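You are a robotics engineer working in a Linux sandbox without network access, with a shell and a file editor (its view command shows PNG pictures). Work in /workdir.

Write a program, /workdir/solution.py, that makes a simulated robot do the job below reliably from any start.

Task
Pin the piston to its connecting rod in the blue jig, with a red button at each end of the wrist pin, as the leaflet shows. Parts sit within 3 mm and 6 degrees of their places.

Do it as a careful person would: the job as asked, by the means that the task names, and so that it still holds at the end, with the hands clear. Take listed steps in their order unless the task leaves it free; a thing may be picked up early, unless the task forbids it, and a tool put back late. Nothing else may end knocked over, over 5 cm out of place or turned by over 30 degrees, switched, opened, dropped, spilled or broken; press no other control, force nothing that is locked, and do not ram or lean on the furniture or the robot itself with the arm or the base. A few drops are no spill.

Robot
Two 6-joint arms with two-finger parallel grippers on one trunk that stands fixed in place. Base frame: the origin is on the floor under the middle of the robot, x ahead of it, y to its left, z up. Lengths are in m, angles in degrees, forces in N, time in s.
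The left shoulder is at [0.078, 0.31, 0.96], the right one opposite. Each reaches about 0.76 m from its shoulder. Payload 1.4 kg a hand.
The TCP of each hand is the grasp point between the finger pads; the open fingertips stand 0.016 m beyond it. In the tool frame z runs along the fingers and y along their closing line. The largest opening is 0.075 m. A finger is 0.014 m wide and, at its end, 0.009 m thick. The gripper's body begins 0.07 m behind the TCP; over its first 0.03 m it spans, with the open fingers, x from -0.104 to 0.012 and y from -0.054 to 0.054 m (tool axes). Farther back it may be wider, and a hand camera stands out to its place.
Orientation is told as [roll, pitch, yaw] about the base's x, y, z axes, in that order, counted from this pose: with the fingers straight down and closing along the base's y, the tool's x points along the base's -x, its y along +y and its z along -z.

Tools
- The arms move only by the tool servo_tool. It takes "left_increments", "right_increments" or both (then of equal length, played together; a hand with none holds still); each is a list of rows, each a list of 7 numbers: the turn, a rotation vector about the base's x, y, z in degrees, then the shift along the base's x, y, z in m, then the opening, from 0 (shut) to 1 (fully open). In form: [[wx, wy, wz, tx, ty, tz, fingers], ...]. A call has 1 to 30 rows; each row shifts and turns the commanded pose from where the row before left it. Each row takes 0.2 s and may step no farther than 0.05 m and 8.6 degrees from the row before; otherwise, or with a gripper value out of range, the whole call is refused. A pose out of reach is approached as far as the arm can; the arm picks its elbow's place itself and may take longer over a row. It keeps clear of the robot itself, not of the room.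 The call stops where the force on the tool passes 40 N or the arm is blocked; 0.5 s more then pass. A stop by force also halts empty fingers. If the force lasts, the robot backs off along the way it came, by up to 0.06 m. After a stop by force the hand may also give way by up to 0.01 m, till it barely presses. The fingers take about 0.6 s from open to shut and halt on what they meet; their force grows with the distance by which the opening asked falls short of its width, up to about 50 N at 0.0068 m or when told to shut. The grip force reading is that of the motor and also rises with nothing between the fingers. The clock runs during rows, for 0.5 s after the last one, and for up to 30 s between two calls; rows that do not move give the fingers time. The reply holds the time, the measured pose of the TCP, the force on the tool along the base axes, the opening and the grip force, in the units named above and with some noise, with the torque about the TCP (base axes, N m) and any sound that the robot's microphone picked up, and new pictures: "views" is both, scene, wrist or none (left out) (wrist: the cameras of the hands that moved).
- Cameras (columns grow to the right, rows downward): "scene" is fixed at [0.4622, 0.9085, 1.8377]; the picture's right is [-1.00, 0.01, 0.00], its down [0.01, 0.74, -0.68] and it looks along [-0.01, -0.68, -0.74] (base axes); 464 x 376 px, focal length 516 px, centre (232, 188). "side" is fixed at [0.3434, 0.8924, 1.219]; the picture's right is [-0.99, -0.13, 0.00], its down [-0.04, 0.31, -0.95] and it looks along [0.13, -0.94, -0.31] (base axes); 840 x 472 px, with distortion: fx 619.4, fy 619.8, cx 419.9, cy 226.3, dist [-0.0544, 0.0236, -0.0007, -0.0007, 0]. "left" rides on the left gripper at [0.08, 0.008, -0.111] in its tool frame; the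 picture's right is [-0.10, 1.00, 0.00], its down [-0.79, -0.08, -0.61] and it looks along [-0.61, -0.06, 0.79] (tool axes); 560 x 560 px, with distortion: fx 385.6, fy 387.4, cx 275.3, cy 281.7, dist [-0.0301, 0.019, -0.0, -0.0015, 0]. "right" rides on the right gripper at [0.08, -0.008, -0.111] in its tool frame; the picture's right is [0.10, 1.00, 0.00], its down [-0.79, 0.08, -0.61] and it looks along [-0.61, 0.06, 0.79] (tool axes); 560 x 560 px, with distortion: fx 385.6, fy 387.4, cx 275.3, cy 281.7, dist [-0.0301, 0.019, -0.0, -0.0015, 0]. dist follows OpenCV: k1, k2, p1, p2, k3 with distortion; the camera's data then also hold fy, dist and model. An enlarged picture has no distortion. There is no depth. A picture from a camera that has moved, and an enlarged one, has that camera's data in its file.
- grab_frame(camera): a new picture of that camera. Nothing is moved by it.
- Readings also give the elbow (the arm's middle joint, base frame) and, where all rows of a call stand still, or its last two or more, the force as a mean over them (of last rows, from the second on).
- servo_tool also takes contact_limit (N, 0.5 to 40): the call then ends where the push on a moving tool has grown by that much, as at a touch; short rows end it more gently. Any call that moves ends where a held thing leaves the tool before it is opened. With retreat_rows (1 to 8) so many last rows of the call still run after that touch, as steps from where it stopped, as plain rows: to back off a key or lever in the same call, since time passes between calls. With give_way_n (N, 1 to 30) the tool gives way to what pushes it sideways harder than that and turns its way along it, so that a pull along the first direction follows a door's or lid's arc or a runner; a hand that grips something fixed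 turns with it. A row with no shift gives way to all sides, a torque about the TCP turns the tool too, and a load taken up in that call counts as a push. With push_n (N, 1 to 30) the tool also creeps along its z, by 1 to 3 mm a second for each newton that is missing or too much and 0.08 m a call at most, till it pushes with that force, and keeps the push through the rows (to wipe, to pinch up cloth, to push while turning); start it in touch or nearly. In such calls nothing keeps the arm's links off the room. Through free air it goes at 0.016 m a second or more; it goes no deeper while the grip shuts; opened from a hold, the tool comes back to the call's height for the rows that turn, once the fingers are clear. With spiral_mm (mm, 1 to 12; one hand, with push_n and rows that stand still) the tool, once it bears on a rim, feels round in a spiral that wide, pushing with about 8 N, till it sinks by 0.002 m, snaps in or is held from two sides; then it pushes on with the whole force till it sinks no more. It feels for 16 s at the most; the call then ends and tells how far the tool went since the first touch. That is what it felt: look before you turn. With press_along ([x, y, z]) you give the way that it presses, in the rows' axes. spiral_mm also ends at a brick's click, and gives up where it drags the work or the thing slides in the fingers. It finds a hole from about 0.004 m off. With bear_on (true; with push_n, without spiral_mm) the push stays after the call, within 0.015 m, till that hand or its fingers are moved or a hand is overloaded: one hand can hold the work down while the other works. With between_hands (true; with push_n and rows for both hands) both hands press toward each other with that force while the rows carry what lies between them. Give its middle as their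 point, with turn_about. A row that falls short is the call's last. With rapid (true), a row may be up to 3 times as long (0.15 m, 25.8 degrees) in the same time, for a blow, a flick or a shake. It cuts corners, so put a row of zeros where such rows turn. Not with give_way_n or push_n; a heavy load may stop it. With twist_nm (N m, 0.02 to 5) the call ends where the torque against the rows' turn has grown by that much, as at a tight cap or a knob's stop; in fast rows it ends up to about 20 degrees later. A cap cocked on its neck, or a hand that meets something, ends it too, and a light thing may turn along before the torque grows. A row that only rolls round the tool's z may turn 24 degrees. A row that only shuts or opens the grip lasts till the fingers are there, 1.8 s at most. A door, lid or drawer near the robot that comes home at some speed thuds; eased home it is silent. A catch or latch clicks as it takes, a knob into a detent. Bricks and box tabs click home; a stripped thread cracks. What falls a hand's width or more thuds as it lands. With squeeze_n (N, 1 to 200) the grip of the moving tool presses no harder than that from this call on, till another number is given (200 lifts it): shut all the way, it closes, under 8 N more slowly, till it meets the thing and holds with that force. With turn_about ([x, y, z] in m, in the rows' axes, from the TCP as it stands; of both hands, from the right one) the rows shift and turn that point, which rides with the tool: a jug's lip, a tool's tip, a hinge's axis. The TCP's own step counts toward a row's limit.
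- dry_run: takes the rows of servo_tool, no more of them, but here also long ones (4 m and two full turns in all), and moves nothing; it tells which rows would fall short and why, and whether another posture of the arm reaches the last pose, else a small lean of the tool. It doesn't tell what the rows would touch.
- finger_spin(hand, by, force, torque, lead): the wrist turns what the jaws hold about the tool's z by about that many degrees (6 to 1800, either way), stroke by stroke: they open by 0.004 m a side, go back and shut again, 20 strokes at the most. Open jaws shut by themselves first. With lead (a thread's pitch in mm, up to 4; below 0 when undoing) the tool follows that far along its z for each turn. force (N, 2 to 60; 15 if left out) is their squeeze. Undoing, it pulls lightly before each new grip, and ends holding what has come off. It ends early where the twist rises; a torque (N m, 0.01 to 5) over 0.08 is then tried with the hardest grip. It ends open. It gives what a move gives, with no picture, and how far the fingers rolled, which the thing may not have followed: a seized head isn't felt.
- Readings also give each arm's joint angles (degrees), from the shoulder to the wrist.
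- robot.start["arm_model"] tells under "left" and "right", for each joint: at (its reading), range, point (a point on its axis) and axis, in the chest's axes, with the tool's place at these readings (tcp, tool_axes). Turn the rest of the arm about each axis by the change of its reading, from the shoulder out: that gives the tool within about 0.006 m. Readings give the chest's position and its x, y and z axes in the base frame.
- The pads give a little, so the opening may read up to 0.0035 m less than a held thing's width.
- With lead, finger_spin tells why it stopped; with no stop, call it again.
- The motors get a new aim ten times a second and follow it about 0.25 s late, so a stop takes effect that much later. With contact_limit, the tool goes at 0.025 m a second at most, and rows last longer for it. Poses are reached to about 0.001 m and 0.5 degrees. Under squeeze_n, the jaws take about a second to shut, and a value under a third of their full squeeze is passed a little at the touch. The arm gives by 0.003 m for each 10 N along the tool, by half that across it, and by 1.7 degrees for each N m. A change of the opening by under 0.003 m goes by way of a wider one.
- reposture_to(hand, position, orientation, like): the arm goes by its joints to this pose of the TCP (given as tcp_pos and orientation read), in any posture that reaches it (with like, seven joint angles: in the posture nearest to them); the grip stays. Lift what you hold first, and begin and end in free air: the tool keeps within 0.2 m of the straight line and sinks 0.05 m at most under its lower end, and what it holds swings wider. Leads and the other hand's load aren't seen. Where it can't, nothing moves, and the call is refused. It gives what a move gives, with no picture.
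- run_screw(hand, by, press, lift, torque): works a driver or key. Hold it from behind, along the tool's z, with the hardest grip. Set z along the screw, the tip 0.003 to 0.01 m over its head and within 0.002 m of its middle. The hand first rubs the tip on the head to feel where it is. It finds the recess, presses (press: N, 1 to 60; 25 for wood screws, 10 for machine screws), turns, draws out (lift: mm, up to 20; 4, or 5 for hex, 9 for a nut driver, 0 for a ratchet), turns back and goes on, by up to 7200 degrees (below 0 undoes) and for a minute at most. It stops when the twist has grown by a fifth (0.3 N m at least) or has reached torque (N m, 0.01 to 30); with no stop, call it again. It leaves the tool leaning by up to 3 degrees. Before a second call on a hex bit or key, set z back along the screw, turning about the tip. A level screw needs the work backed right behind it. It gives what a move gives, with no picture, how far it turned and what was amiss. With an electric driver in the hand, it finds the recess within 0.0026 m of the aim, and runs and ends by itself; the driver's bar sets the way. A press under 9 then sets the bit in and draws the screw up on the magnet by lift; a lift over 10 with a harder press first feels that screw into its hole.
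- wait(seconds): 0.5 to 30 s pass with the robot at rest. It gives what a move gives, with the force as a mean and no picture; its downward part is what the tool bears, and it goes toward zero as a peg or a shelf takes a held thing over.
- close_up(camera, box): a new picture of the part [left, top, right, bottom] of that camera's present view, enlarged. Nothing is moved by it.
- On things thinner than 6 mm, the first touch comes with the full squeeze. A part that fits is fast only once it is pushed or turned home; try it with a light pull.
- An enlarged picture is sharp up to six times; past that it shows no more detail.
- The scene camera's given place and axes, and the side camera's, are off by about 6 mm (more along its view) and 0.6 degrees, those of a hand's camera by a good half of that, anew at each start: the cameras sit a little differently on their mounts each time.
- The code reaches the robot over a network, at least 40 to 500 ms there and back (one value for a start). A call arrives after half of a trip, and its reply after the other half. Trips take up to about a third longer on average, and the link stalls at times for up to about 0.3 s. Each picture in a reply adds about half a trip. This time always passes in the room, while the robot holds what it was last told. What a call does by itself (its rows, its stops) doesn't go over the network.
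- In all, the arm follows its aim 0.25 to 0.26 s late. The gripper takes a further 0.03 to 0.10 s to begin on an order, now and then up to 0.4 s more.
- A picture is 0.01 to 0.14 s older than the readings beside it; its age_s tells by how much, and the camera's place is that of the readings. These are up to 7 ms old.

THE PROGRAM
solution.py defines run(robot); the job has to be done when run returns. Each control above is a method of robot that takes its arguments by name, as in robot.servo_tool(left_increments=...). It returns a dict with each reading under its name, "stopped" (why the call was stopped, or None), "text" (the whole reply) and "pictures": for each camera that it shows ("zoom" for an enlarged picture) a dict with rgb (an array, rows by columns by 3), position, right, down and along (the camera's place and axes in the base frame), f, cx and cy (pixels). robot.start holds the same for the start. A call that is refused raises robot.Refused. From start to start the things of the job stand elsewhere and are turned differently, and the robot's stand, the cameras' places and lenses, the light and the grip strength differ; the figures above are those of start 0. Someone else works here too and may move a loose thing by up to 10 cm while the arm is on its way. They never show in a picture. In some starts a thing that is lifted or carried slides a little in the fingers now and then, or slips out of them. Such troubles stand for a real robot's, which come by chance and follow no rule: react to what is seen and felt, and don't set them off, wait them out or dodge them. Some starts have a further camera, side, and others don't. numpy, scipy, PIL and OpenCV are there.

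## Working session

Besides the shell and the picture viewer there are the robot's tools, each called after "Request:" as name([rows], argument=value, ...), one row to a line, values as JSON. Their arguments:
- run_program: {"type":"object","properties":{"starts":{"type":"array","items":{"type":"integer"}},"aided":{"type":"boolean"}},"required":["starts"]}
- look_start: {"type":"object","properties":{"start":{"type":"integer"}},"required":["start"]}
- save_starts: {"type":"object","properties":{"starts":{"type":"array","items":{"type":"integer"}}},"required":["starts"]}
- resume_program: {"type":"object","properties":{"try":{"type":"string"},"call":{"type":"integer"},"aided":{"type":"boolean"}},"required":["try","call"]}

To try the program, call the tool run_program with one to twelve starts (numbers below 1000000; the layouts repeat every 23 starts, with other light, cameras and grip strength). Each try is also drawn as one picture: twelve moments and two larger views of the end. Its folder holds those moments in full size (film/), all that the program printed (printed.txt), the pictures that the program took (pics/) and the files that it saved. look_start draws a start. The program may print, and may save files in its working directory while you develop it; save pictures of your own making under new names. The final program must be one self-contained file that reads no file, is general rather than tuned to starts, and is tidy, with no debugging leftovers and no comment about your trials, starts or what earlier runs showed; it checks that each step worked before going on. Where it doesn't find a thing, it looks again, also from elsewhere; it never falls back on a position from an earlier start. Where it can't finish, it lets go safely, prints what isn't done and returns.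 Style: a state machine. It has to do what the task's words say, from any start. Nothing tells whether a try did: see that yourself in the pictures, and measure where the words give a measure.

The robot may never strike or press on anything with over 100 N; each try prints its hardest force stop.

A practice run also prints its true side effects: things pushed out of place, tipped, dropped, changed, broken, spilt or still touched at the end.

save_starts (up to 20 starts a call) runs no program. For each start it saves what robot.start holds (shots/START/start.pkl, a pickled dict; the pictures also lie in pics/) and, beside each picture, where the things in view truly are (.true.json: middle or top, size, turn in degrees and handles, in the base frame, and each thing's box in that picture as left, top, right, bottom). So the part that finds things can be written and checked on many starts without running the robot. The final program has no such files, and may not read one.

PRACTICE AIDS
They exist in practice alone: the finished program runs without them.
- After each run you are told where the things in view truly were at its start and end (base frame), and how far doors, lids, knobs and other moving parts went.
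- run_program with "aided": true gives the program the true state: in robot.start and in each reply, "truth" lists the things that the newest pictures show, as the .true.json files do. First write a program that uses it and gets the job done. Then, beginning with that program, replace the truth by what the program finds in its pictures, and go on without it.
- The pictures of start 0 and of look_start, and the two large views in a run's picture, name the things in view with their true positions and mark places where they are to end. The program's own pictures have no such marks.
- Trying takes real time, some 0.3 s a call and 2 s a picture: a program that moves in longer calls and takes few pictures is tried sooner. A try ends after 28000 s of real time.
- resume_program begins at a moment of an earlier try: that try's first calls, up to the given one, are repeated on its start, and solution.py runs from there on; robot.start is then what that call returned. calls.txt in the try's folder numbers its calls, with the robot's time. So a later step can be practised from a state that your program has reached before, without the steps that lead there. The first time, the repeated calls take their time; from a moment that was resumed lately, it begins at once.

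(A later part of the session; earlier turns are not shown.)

```bash
cd /workdir && ls && wc -l src/*.py && cat src/70_job.py
```

```text
__pycache__
dev
pics
runs
shots
solution.py
src
start0
  220 src/10_geom.py
   94 src/20_shapes.py
  364 src/30_fit.py
  134 src/35_find.py
   80 src/40_kin.py
  160 src/45_arm.py
  307 src/50_world.py
  242 src/60_plan.py
  381 src/70_job.py
 1982 total


# ---------------------------------------------------------------- the job

class Step:
    """One picture of the leaflet. Lengths are in mm, from the part's final place back along its way in."""

    def __init__(self, text, kind, in_piston, height, way, nose, mouth, release, leeway):
        self.text, self.kind, self.in_piston, self.way = text, kind, in_piston, way
        self.height, self.nose, self.mouth, self.release, self.leeway = np.array([height, nose, mouth, release, leeway]) * MM


STEPS = [Step('the first button on the peg', BUTTON, False, 24, Z, 9, 8.9, 0, 2.2),
         Step('the piston over that button', PISTON, False, 64.8, Z, 49.8, 18, 0, 3),
         Step('the rod between the bosses', ROD, True, 0, X, 0, 36.4, 0, 2.2),
         Step('the pin through piston and rod', PIN, True, -0.3, Z, 31.5, 81.6, 42, 21),
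         Step('the second button on the pin', BUTTON, True, 40.2, Z, 9, 18.6, 13.5, 2)]
PATIENCE = 10  # setbacks that are borne in one step


class Job:
    """A state machine: each state is a method that returns the next one."""

    def __init__(self, robot):
        self.world = World(robot)
        self.planner = Planner(self.world)
        self.fitted, self.part, self.arm = [], None, self.world.arms[0]
        self.leg, self.origin, self.shunned, self.lookouts = None, None, [], []
        self.surveys = self.setbacks = self.pushes = self.parkings = self.fumbles = 0

    def run(self, state):
        while state:
            state = self.attempt(state)

    def attempt(self, state):
        try:
            return state()
        except (Setback, self.world.robot.Refused, np.linalg.LinAlgError) as trouble:
            print(f'Setback: {trouble}.')
            self.setbacks += 1
            if state == self.finish or self.setbacks > PATIENCE + 2:
                return self.report
            return self.give_up if self.setbacks >= PATIENCE else self.recover

    @property
    def step(self):
        return STEPS[len(self.fitted)]

    def place(self, step, depth=0.0):
        """Where the step's part belongs, drawn back by depth."""
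        T = jig = self.world.jig.T
        if step.in_piston:
            T = nearest(PISTON, jig, self.fitted[1].T)
        return pose(apply(T, step.height * Z), (jig if step.kind is ROD else T)[:3, :3]) @ pose(depth * step.way)

    def offset(self, step, part):
        """How far the part still has to go, how far its nose is off its way, and its tilt."""
        goal = self.place(step)
        T = inv(goal) @ nearest(step.kind, goal, part.T)
        nose = apply(T, -step.nose * step.way) + step.nose * step.way
        depth = nose @ step.way
        return depth, nose - depth * step.way, np.degrees(np.linalg.norm(rotvec(T[:3, :3])))

    def inserted(self):
        depth, aside, _ = self.offset(self.step, self.part)
        return depth < self.step.mouth + 0.003 and np.linalg.norm(aside) < 0.01

    def route(self, part):
        step = self.step
        entry = self.place(step, step.mouth + 0.012)[:3, 3] - self.place(step, step.release)[:3, 3]
        return self.planner.route(part, self.place(step, step.release), entry, self.shunned)

    # ------------------------------------------------------------ moves and looks

    def take_stance(self, arm, spot):
        q = arm.solve(stance(arm, *spot))[0]
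        if abs(arm.q - q).max() > 0.05:
            arm.follow(self.planner.way(arm, q)[0] if self.world.ground else [q], opening=FULL_OPENING)

    def go(self, arm, q, opening=None):
        """Take the arm to a joint position through free air, with the other arm out of the way."""
        other = self.world.other(arm)
        stations, lack = self.planner.way(arm, q)
        if lack > 0.004 and other.held is None:
            self.take_stance(other, REST)
            stations, lack = self.planner.way(arm, q)
        if lack > 0.025:
            raise Setback(f'the {arm.side} arm has no free way')
        arm.follow(stations, 30 if arm.held is None else 22, opening)

    def go_to(self, arm, T, opening=None):
        q, margin = arm.solve(T)
        if margin < 0:
            raise Setback(f'the {arm.side} arm cannot reach its aim')
        self.go(arm, q, opening)

    def see(self, *views):
        self.world.doubt(self.part)
        if self.part in self.world.look(*views):
            raise Setback(f'the {self.part.kind.name} is not where it was expected')

    def post_lookout(self, busy):
        """Have the other hand's camera watch the place where the part goes in, each time from a new side."""
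        step, other = self.step, self.world.other(self.arm)
        mouth = self.place(step, 0.024 if step.kind is ROD else step.mouth - step.nose)
        points = apply(mouth, np.vstack([ring(circle(0.014, 6), z) for z in (0.002, 0.012)]))
        lookout = self.planner.lookout(other, points, busy, self.lookouts[-2:])
        if lookout is not None:
            self.go(other, lookout, FULL_OPENING)
            self.lookouts.append(other.camera.p)
        self.see(*map(self.world.picture, self.world.arms))

    def close_ups(self):
        """Both hands' pictures of the place where the part goes in."""
        step = self.step
        focus, radius = (0.07, 0.13) if step.kind is ROD else (step.mouth - step.nose, 0.085)
        return [self.world.picture(arm, self.place(step, focus)[:3, 3], radius) for arm in self.world.arms]

    def watch(self):
        self.see(*self.close_ups())
        return self.offset(self.step, self.part)

    def aim(self, depth):
        """The hand's pose that has the part on its way at this depth."""
        return nearest(self.part.kind, self.part.T, self.place(self.step, depth)) @ inv(self.part.value)

    def advance(self, depth, force=0.0):
        """Bring the part to a depth, and press it on with a force if it is held up there."""
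        step, part = self.step, self.part
        way = self.place(step)[:3, :3] @ step.way
        self.arm.nudge(self.aim(depth), -force * way, apply(inv(self.arm.hand.T), part.p - step.nose * way))
        return self.watch()

    def line_up(self, depth, tolerance):
        """Hold the part freely on its way at a depth."""
        for _ in range(5):
            self.arm.nudge(self.aim(depth))
            reached, aside, tilt = self.watch()
            if np.linalg.norm(aside + (reached - depth) * (self.step.way == X)) < tolerance and tilt < 1.5:
                break

    def back_off(self, arm, distance=HOVER):
        joints, margins = arm.solve(np.array([backed(arm.hand.T, d * distance) for d in (0.4, 1)]))
        arm.follow(joints[margins > 0] if (margins > 0).any() else [arm.q], 12)

    def rest_part(self):
        """Leave the part's weight to what lies under it."""
        self.arm.bearing = False
        self.arm.set_fingers(0)

    def let_go(self):
        arm, part = self.arm, self.part
        self.rest_part()
        T = part.T
        arm.set_fingers(min(round(arm.width) + 12, FULL_OPENING))
        arm.held = None
        self.world.set_down(part, T, spread(2, 3))
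        self.back_off(arm)

    # ------------------------------------------------------------ states

    def survey(self):
        """Look over the table with both hands' cameras."""
        world, views = self.world, []
        for arm in sorted(world.arms, key=lambda arm: arm is not self.arm):
            self.take_stance(arm, REST)
        for arm in world.arms:
            for spot in SURVEYS[self.surveys % len(SURVEYS)]:
                self.take_stance(arm, spot)
                views.append(world.snapshot(arm))
            self.take_stance(arm, REST)
        self.surveys += 1
        world.take_stock(views)
        complete = sum(thing.kind.weight > 0 for thing in world.things) == len(STEPS)
        return self.choose if complete or self.surveys > 1 else self.survey

    def choose(self):
        if len(self.fitted) == len(STEPS):
            return self.finish
        parts = [part for part in self.world.all(self.step.kind) if not part.fitted]
        self.part = max(parts, key=lambda part: abs(part.T[2, 2]), default=None)
        if self.part is None:
            raise Setback(f'no {self.step.kind.name} was found')
        return self.fetch

    def fetch(self):
        world, part = self.world, self.part
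        arm, grip, planned, _ = self.route(part)[0]
        self.arm = arm
        self.go_to(arm, backed(planned @ grip.T, HOVER), grip.opening)
        for distance in (0.018, 0, 0, 0, 0):
            self.see(world.picture(arm))
            seen = nearest(part.kind, planned, part.T)
            change, miss = gap(planned, seen), gap(arm.hand.T, seen @ grip.T)
            if np.linalg.norm(change[:3]) > 0.02 or np.linalg.norm(change[3:]) > 0.25:
                raise Setback(f'the {part.kind.name} has moved')
            if (abs(miss[:3] @ arm.hand.T[:3, :3]) < np.array([1.5, 2.5, 1.5]) * MM).all():
                break
            arm.nudge(backed(seen @ grip.T, distance))
        arm.set_fingers(0)
        if abs(arm.width + 1.5 - grip.width) > 5:
            self.shunned.append((arm, planned @ grip.T))
            arm.set_fingers(grip.opening)
            raise Setback(f'the fingers missed the {part.kind.name}')
        self.origin, self.fumbles, self.pushes = arm.hand.T, 0, 0
        world.take(arm, part, seen, grip.T)
        if part.kind is ROD and self.inserted():
            self.post_lookout([arm.q])
            self.watch()
            return self.centre
        arm.follow([arm.solve(moved(arm.hand.T, d * Z))[0] for d in (0.02, HOVER)], 10)
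        return self.carry

    def carry(self):
        self.see(self.world.picture(self.arm))
        legs = self.route(self.part)
        self.leg = legs[0]
        return self.park if len(legs) > 1 else self.present

    def park(self):
        """Put the part down on the table so as to take it anew."""
        arm, part, T = self.arm, self.part, self.leg[3]
        self.go_to(arm, moved(T, HOVER * Z) @ inv(part.value))
        for height in (0.015, 0.002):
            self.see(self.world.picture(arm))
            arm.nudge(moved(nearest(part.kind, part.T, T), height * Z) @ inv(part.value))
        arm.bearing = False
        arm.press(-2 * Z)
        self.let_go()
        self.parkings += 1
        if self.parkings > 4:
            raise Setback(f'the {part.kind.name} has to be put down again and again')
        self.see(self.world.picture(arm))
        return self.fetch

    def present(self):
        """Bring the part before its place, under the eye of the other arm."""
        arm, part, step = self.arm, self.part, self.step
        twin = inv(self.place(step, step.release)) @ self.leg[3]
        hands = [self.place(step, depth) @ twin @ inv(part.value) for depth in (step.mouth + 0.016, step.release)]
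        hands.insert(0, moved(hands[0], 0.025 * Z))
        busy = list(arm.solve(np.array(hands))[0])
        self.go(arm, busy[0])
        self.post_lookout(busy)
        self.watch()
        self.line_up(step.mouth + 0.012, 3 * MM)
        return self.slide if step.kind is ROD else self.enter

    def enter(self):
        """Set the part's nose into its hole."""
        step = self.step
        for force in (1.5, 2, 3, 5):
            self.line_up(step.mouth + 0.005, 1.1 * MM)
            for _ in range(2):
                depth, aside, _ = self.advance(step.mouth - 0.001, force)
                if depth < step.mouth - 0.0028 and np.linalg.norm(aside) < 2.2 * MM:
                    return self.lower
        raise Setback(f'the {step.kind.name} did not find its way in')

    def lower(self):
        step, force = self.step, 0.0
        depth = self.offset(step, self.part)[0]
        while depth > step.release + (0.003 if step.release else 0.0015):
            last, aim = depth, max(depth - 0.016, step.release)
            depth = self.advance(aim, force + (aim == step.release))[0]
            force += 2 * (last - depth < 0.003)
            if force > 8:
                if step.release and depth < step.mouth - 0.02:
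                    break
                raise Setback(f'the {step.kind.name} is stuck')
        self.let_go()
        return self.check

    def slide(self):
        """Bring the rod's eye between the bosses."""
        self.line_up(self.step.mouth + 0.005, 1.1 * MM)
        for depth in (0.026, 0.012):
            self.line_up(depth, 3 * MM)
        return self.centre

    def centre(self):
        """Lay the rod down with its eye in line with the piston's bore."""
        for _ in range(4):
            self.arm.bearing = True
            self.line_up(0, 1.1 * MM)
            self.rest_part()
            depth, aside, _ = self.watch()
            if np.hypot(depth, aside[1]) < 1.2 * MM:
                break
        self.let_go()
        return self.check

    def check(self):
        step, part, views = self.step, self.part, self.close_ups()
        if step.release:
            part.value = self.place(step)
            self.world.correct(views)
            self.world.likeliest(part, [self.place(step, d) for d in np.arange(0, step.mouth, 0.0015)], views)
        self.world.doubt(part)
        lost = part in self.world.look(*views) and not step.release
        depth, aside, tilt = self.offset(step, part)
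        sits = not lost and np.linalg.norm(aside + depth * step.way) < step.leeway and tilt < 5
        if step.release and self.pushes < (3 if not sits else step is STEPS[-1]):
            return self.push
        if not sits:
            raise Setback(f'the {part.kind.name} does not sit right')
        part.fitted = True
        self.fitted.append(part)
        self.setbacks, self.parkings, self.shunned, self.lookouts = 0, 0, [], []
        return self.choose

    def push(self):
        """Press the part home with the shut fingertips."""
        arm, step = self.arm, self.step
        self.pushes += 1
        arm.set_fingers(0)
        R = arm.hand.T[:3, :3]
        tip = min(np.array([(6.5, 0, 16), (-9, 0, 16)]) * MM, key=lambda corner: R[2] @ corner)

        def above(height):
            top = self.offset(step, self.part)[0] + step.nose
            return pose(self.place(step, top + height)[:3, 3] - R @ tip, R)

        for height in (0.015, 0.004):
            arm.nudge(above(height))
            self.world.correct(self.close_ups())
        arm.nudge(above(0), -3 * Z, tip)
        arm.press(-(3 + 3 * self.pushes) * Z, tip)
        arm.press((0, 0, 0))
        self.back_off(arm)
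        arm.set_fingers(FULL_OPENING / 2)
        return self.check

    def recover(self):
        """Get the hand into free air and see where the work can go on."""
        arm, part = self.arm, self.part
        if arm.held:
            arm.set_fingers(0)
            if arm.width < 4:
                arm.held, arm.bearing = None, False
                self.world.forget(part)
        if arm.held:
            arm.bearing, self.fumbles = True, self.fumbles + 1
            if self.inserted():
                arm.nudge(self.aim(self.step.mouth + 0.012), 0 * Z)
            self.back_off(arm, 0.02)
            return self.carry if self.fumbles < 3 else self.put_back
        if self.world.ground and self.planner.clearance(arm.balls(arm.q)) < 0.025:
            self.back_off(arm, 0.035)
        if part in self.world.things and part.missing:
            self.world.forget(part)
        return self.choose if part in self.world.things else self.survey

    def put_back(self):
        """Return the part to where it was taken from, by touch."""
        arm = self.arm
        self.go_to(arm, moved(self.origin, HOVER * Z))
        arm.bearing = False
        arm.nudge(moved(self.origin, 0.01 * Z), -3 * Z)
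        self.let_go()
        self.shunned.append((arm, self.origin))
        self.world.forget(self.part)
        return self.survey if self.setbacks < PATIENCE else self.finish

    def give_up(self):
        return self.put_back if self.arm.held and self.arm.width > 4 else self.finish

    def finish(self):
        """Take both hands clear of the work."""
        for arm in sorted(self.world.arms, key=lambda arm: arm is not self.arm):
            self.take_stance(arm, REST)
        return self.report

    def report(self):
        left = [step.text for step in STEPS[len(self.fitted):]]
        print('Not done: ' + '; '.join(left) + '.' if left else 'The piston is pinned to its rod, with a button at each end.')


def run(robot):
    job = Job(robot)
    job.run(job.survey)
```

```bash
cd /workdir && cat src/50_world.py
```

```text
# ---------------------------------------------------------------- the workplace

TABLE = 0.73
REGION = np.array([(0.2, -0.55), (0.8, 0.6)])  # the part of the table that the arms can touch
PLINTH = (0.16, 0.93)  # front and top of the plate on which the arms stand
CELL = 0.01
SURVEYS = [[(0.36, 0.18, 1.02, -25, -28), (0.47, 0.29, 0.98, -85, -22), (0.34, 0.07, 0.99, 35, -22), (0.26, 0.11, 1.0, -20, 0),
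            (0.28, 0.26, 1.02, 0, -12)],
           [(0.40, 0.10, 1.00, -15, -20), (0.42, 0.33, 1.00, -60, -15), (0.38, 0.14, 0.99, 55, -15), (0.27, 0.08, 0.98, -10, -5),
            (0.27, 0.36, 1.0, -10, 0)]]
REST = (0.24, 0.33, 1.01, 0, -12)  # these are the left hand's; the right hand's are their mirror images


def stance(arm, x, y, z, course, lean):
    g = 1 if arm.side == 'left' else -1
    return tool((x, g * y, z), g * course, lean)


def level(T, z=TABLE):
    return pose([*T[:2, 3], z], turn(Z, heading(T[:3, 0])))


class Thing(Node):
    def __init__(self, kind, T):
        super().__init__(T, kind.shape)
        self.kind, self.fitted, self.missing = kind, False, False


class Ground:
    """Where the table is bare, and how far each place is from things that are not known by name."""

    def __init__(self, views, things):
        self.size = np.rint((REGION[1] - REGION[0]) / CELL).astype(int) + 1
        cells = lattice(*REGION, CELL, TABLE)
        seen = np.array([view.sees(cells, things) for view in views])
        self.bare = (seen & self.wood(views, cells)).any(0).reshape(self.size)
        self.bare = ndimage.binary_opening(self.bare, np.ones((2, 2)))
        covered = self.footprints(things)
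        self.bare |= covered
        on_table = self.footprint(cells[ndimage.binary_opening(self.bare, iterations=2).ravel()])
        solid = seen.any(0).reshape(self.size) & ~self.bare & ~ndimage.binary_dilation(covered) & np.maximum.accumulate(on_table, 0)
        solid = ndimage.binary_opening(solid, np.ones((2, 2)))
        self.open = on_table.any(1, keepdims=True) & np.maximum.accumulate(self.bare[::-1], 0)[::-1]
        self.clutter = ndimage.binary_dilation(ndimage.binary_opening(solid, np.ones((3, 3))))
        self.covered = seen.any(0).reshape(self.size) & ~self.bare
        depth, layers = ndimage.distance_transform_edt(solid), []
        for k in range(32):
            points = cells[solid.ravel()] + k * CELL * Z
            solid[solid] = ~(np.array([view.sees(points) for view in views]) & self.wood(views, points)).any(0)
            layers.append(solid & (k < 10 + 1.5 * depth))
        self.wall = REGION[0, 1] + CELL * ((self.bare.sum(0) > 5).argmax() - 0.5)
        self.room = (ndimage.distance_transform_edt(~np.stack(layers, 2)) - 0.5) * CELL

    @staticmethod
    def wood(views, points):
        return np.array([view.sample(view.colour('wood'), view.project(points)) > 0.5 for view in views])

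    def index(self, points):
        return np.moveaxis((points - [*REGION[0], TABLE]) / CELL, -1, 0)

    def footprint(self, points):
        mask = np.zeros(self.size, np.uint8)
        return cv2.fillConvexPoly(mask, cv2.convexHull(np.rint(self.index(points)[1::-1].T).astype(np.int32)), 1) > 0

    def footprints(self, things):
        return np.any([self.footprint(apply(t.T, t.shape.corners)) for t in things], 0)

    def read(self, grid, points):
        return ndimage.map_coordinates(grid.astype(float), self.index(points)[:grid.ndim], order=1, mode='nearest')

    def distance(self, points):
        """How far the points are from clutter, from the wall at the table's right end and from the plinth."""
        return np.min([self.read(self.room, points), points[:, 1] - self.wall, (points[:, ::2] - PLINTH).max(1)], 0)


class World:
    """The arms and the things on the table, kept up to date with the hands' cameras."""

    def __init__(self, robot):
        self.robot, self.belief = robot, Belief()
        self.arms = [Arm(robot, self.belief, side) for side in ('left', 'right')]
        self.things, self.ground = [], None

    def other(self, arm):
        return self.arms[arm is self.arms[0]]

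    def all(self, kind):
        return [thing for thing in self.things if thing.kind is kind]

    @property
    def jig(self):
        return self.all(JIG)[0]

    def add(self, kind, T):
        thing = Thing(kind, T)
        self.things.append(thing)
        self.set_down(thing, T)
        return thing

    def set_down(self, thing, T, doubt=spread([8, 8, 3], 5)):
        thing.parent, thing.value = None, level(T) if thing.kind.levels else T
        self.belief.reset(thing, spread([30, 30, 0.2], [0.05, 0.05, 10]) if thing.kind.levels else doubt)

    def take(self, arm, thing, seen, grip):
        """The fingers have shut on a thing that was seen at a pose, and have drawn it straight between them."""
        T, closing = inv(arm.hand.T) @ seen, grip[:3, 1]
        middle = apply(T, grip[:3, 3])
        R = swing(T[:3, :3] @ closing, Y) @ T[:3, :3]
        thing.parent, thing.value = arm.hand, pose(middle * [1, 0, 1] - R @ grip[:3, 3], R)
        self.belief.reset(thing, hinged(spread([2, 0.6, 2], [1.5, 4, 1.5]), thing.value[:3, 3]))
        arm.held, arm.bearing = thing, True

    def doubt(self, part):
        """Allow for a part having slid in the fingers or been nudged."""
        for thing in self.things:
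            if thing.parent is not None:
                self.belief.loosen(thing, hinged(spread([1, 0.15, 1], [0.4, 2, 0.4]), thing.value[:3, 3]))
            elif thing is part:
                self.belief.loosen(thing, spread([1.5, 1.5, 0.3], 1.5))
            elif thing.fitted:
                self.belief.loosen(thing, spread([0.3, 0.3, 0.1], 0.3))

    def forget(self, thing):
        self.things.remove(thing)
        self.belief.drop(thing)

    def picture(self, arm, focus=None, radius=0.085):
        """A view from the arm's camera, enlarged about a point if one is given."""
        other = self.other(arm)
        screens = [arm.hand, other.hand, Node(pose(), Balls(other.balls(other.q)[-23:] + [0, 0, 0, 0.004]))]
        if focus is None:
            reply = self.robot.grab_frame(camera=arm.side)
            arm.read(reply)
            return View(reply['pictures'][arm.side], arm.camera, screens, arm.tint)
        lens = self.robot.start['pictures'][arm.side]
        q, size = apply(inv(arm.camera.T), focus), np.array(lens['rgb'].shape[1::-1])
        half = np.clip(lens['f'] * radius / q[2], size.min() / 10, size.min() / 2)
        centre = np.clip([lens['cx'], lens['cy']] + lens['f'] * q[:2] / q[2], half, size - half)
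        box = np.rint([*(centre - half), *(centre + half)]).astype(int).tolist()
        reply = self.robot.close_up(camera=arm.side, box=box)
        arm.read(reply)
        return View(reply['pictures']['zoom'], arm.camera, screens, arm.tint, (focus, 1.25 * radius))

    def cells(self, kind, others, low=REGION[0], high=REGION[1]):
        """The places between low and high where a thing of this kind could lie."""
        table = lattice(np.maximum(low, REGION[0]), np.minimum(high, REGION[1]), kind.pitch, TABLE)
        cells = [table]
        for stand in others if not kind.levels else ():
            near = table[np.linalg.norm(table - apply(stand.T, stand.shape.middle), axis=1) < stand.shape.radius]
            cells += [near[stand.distance(near + (z - 1) * MM * Z) < 0] + z * MM * Z for z in stand.kind.levels]
        cells = np.vstack(cells)
        for thing in others:
            core = cells + kind.heights.mean() * Z
            near = np.flatnonzero(np.linalg.norm(core - apply(thing.T, thing.shape.middle), axis=1) < thing.shape.radius)
            cells = np.delete(cells, near[thing.distance(core[near]) < (-0.007 if thing.kind.levels else 0.004)], 0)
        around = cells[:, None] + ring(circle(min(kind.shape.radius, 0.06) + 0.012, 10), 0)
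        ground = self.ground
        allowed = ground.open & ~ground.clutter if kind in (PIN, BUTTON) else ground.open
        return cells[(ground.read(ground.covered, around).mean(1) < 0.6) & (ground.read(allowed, cells) > 0.5)]

    # ------------------------------------------------------------ the survey

    def snapshot(self, arm):
        """A view that stays valid when the arm has moved on."""
        view = self.picture(arm)
        hand = Node(arm.hand.value, arm.hand.shape, arm.joints.under(arm.base))
        self.belief.reset(hand, SLACK)
        view.camera, view.screens = arm.camera.under(hand), [hand] + [screen.frozen() for screen in view.screens[1:]]
        if arm.tint is None:
            arm.tint = view.tint
            self.belief.fit([view], [hand])
        return view

    def sight_jig(self, views):
        """Find the jig in single views, as the cameras' places are only roughly known at first."""
        belief, cells = self.belief, lattice(*REGION, JIG.pitch, TABLE)
        sights = [(quality, inv(view.camera.T) @ T, view) for view in views
                  for quality, T in [find([view], JIG, cells, doubt=spread([10, 10, 15], 3), count=2)] if quality]
        sights.sort(key=lambda sight: -sight[0])
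        if not sights or sights[0][0] < 0.45:
            raise Setback('the jig was not seen')
        jig = self.add(JIG, sights[0][2].camera.T @ sights[0][1])
        prior = belief.save()
        for quality, T, view in sights:
            before, tries = belief.save(), []
            for aligned in (False, True):
                if aligned:
                    belief.align(jig, view.camera, T)
                tries.append((agreement(belief.fit([view], [jig], prior=before if aligned else None), 0.05), belief.save()))
                belief.restore(before)
                if tries[0][0] > max(quality, 0.6):
                    break
            belief.restore(max(tries + [(0.6, before)], key=lambda t: t[0])[1])
        belief.fit(views, [jig], prior=prior)
        return prior

    def take_stock(self, views):
        """Find the things that are missing from the list in the views of a survey."""
        belief = self.belief
        if self.things:
            prior = belief.save()
            for view in views:
                self.correct([view])
            belief.P = prior[1]
            for thing in self.correct(views, prior):
                if not thing.fitted and thing.kind is not JIG:
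                    self.forget(thing)
            prior = None
        else:
            prior = self.sight_jig(views)
        for kinds in ((STRIP, ROD, PISTON, CRADLE), (BUTTON, BUTTON, PIN)):
            self.ground = Ground(views, self.things)
            for kind in kinds:
                if len(self.all(kind)) < kinds.count(kind):
                    quality, T = find(views, kind, self.cells(kind, self.things), self.things)
                    if quality > 0.54:
                        self.add(kind, T)
            belief.fit(views, self.things, self.things, prior=prior and belief.extended(prior))
            prior = None
        self.ground = Ground(views, self.things)
        for view in views:
            belief.drop(view.screens[0])

    # ------------------------------------------------------------ keeping track

    def correct(self, views, prior=None):
        """Fit all things to the views; returns those that are plainly not where they were thought to be."""
        belief, bodies, astray = self.belief, list(self.things), []
        before = belief.save()
        while True:
            if prior or len(views) == 1:
                outlines = belief.fit(views, bodies, self.things, prior=prior)
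            else:
                for view in sorted(views, key=lambda view: any(view.camera.parent is thing.parent for thing in self.things)):
                    belief.fit([view], bodies, self.things, reaches=(9, 4))
                outlines = belief.fit(views, bodies, self.things, reaches=(5, 3), prior=before)
            for body in bodies:
                own = [o for o in outlines if o.body is body]
                body.shown, body.quality = sum(o.share for o in own), agreement(own)
                if body.parent:
                    body.quality = min([body.quality] + [o.agreement() + 0.05 for o in own if o.share > 0.3])
                body.missing &= body.quality < 0.6
            doubtful = [b for b in bodies if b.shown > 0.25 and b.quality < (0.6 if b.parent else 0.42)]
            worst = min(doubtful, key=lambda b: b.quality - bool(b.parent), default=None)
            if worst is None:
                return astray
            belief.restore(before)
            bodies.remove(worst)
            astray.append(worst)

    def retrace(self, thing, views):
        """Look for a thing that has moved, first close by and then farther off."""
        belief, before, tries = self.belief, self.belief.save(), []
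        for sag, slide in itertools.product((0, 12, -12, 25, -25, 40, -40), (0, 0.009, 0.018)) if thing.parent else [(0, 0)]:
            if thing.parent:
                thing.value = pose(-slide * thing.parent.T[2, :3] * [1, 0, 1], turn(Y, sag)) @ thing.value
            belief.loosen(thing, hinged(spread([4, 0.5, 4], [2, 7, 2]), thing.value[:3, 3]) if thing.parent else spread(4, 7))
            quality = agreement(belief.fit(views, [thing], self.things), 0.05)
            tries.append((quality * (hue(views, thing, thing.kind, ()) > 0.4), belief.save()))
            belief.restore(before)
            if tries[-1][0] > 0.66:
                break
        quality, state = max(tries, key=lambda t: t[0])
        if quality > 0.53:
            belief.restore(state)
            return True
        if thing.parent or thing.fitted:
            return False
        others = [t for t in self.things if t is not thing]
        quality, T = find(views, thing.kind, self.cells(thing.kind, others, thing.p[:2] - 0.13, thing.p[:2] + 0.13), others)
        if quality < 0.52:
            return False
        self.set_down(thing, T)
        belief.fit(views, [thing], self.things)
        return True

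    def likeliest(self, thing, poses, views):
        """Put a thing at that one of some poses which the views bear out best."""
        def support(T):
            thing.value = T
            outlines = [o for o in (Outline(view, thing, self.things) for view in views) if len(o) >= 8]
            for o in outlines:
                o.search(3 * o.grain)
            return sum(o.share * (o.agreement() - 0.5) for o in outlines)

        self.set_down(thing, max(poses, key=support), spread([0.5, 0.5, 1.5], 1))

    def look(self, *views):
        """Bring the state up to date; returns the things that were not found."""
        before, astray = self.belief.save(), self.correct(views)
        for held in [thing for thing in astray if thing.parent]:
            self.belief.restore(before)
            held.missing = not self.retrace(held, [view for view in views if view.camera.parent is held.parent])
            if held.missing:
                return [held]
            astray = self.correct(views)
        if any(thing.parent or thing.kind is JIG for thing in astray):
            for arm in self.arms:
                self.belief.loosen(arm.hand, 9 * SLACK)
            for thing in self.things:
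                self.belief.loosen(thing, spread([1.5, 1.5, 0.3], 0.3))
            astray = self.correct(views)
        for thing in astray:
            thing.missing = thing.parent is None and thing.kind is not JIG and not self.retrace(thing, views)
        return [thing for thing in astray if thing.missing]
```

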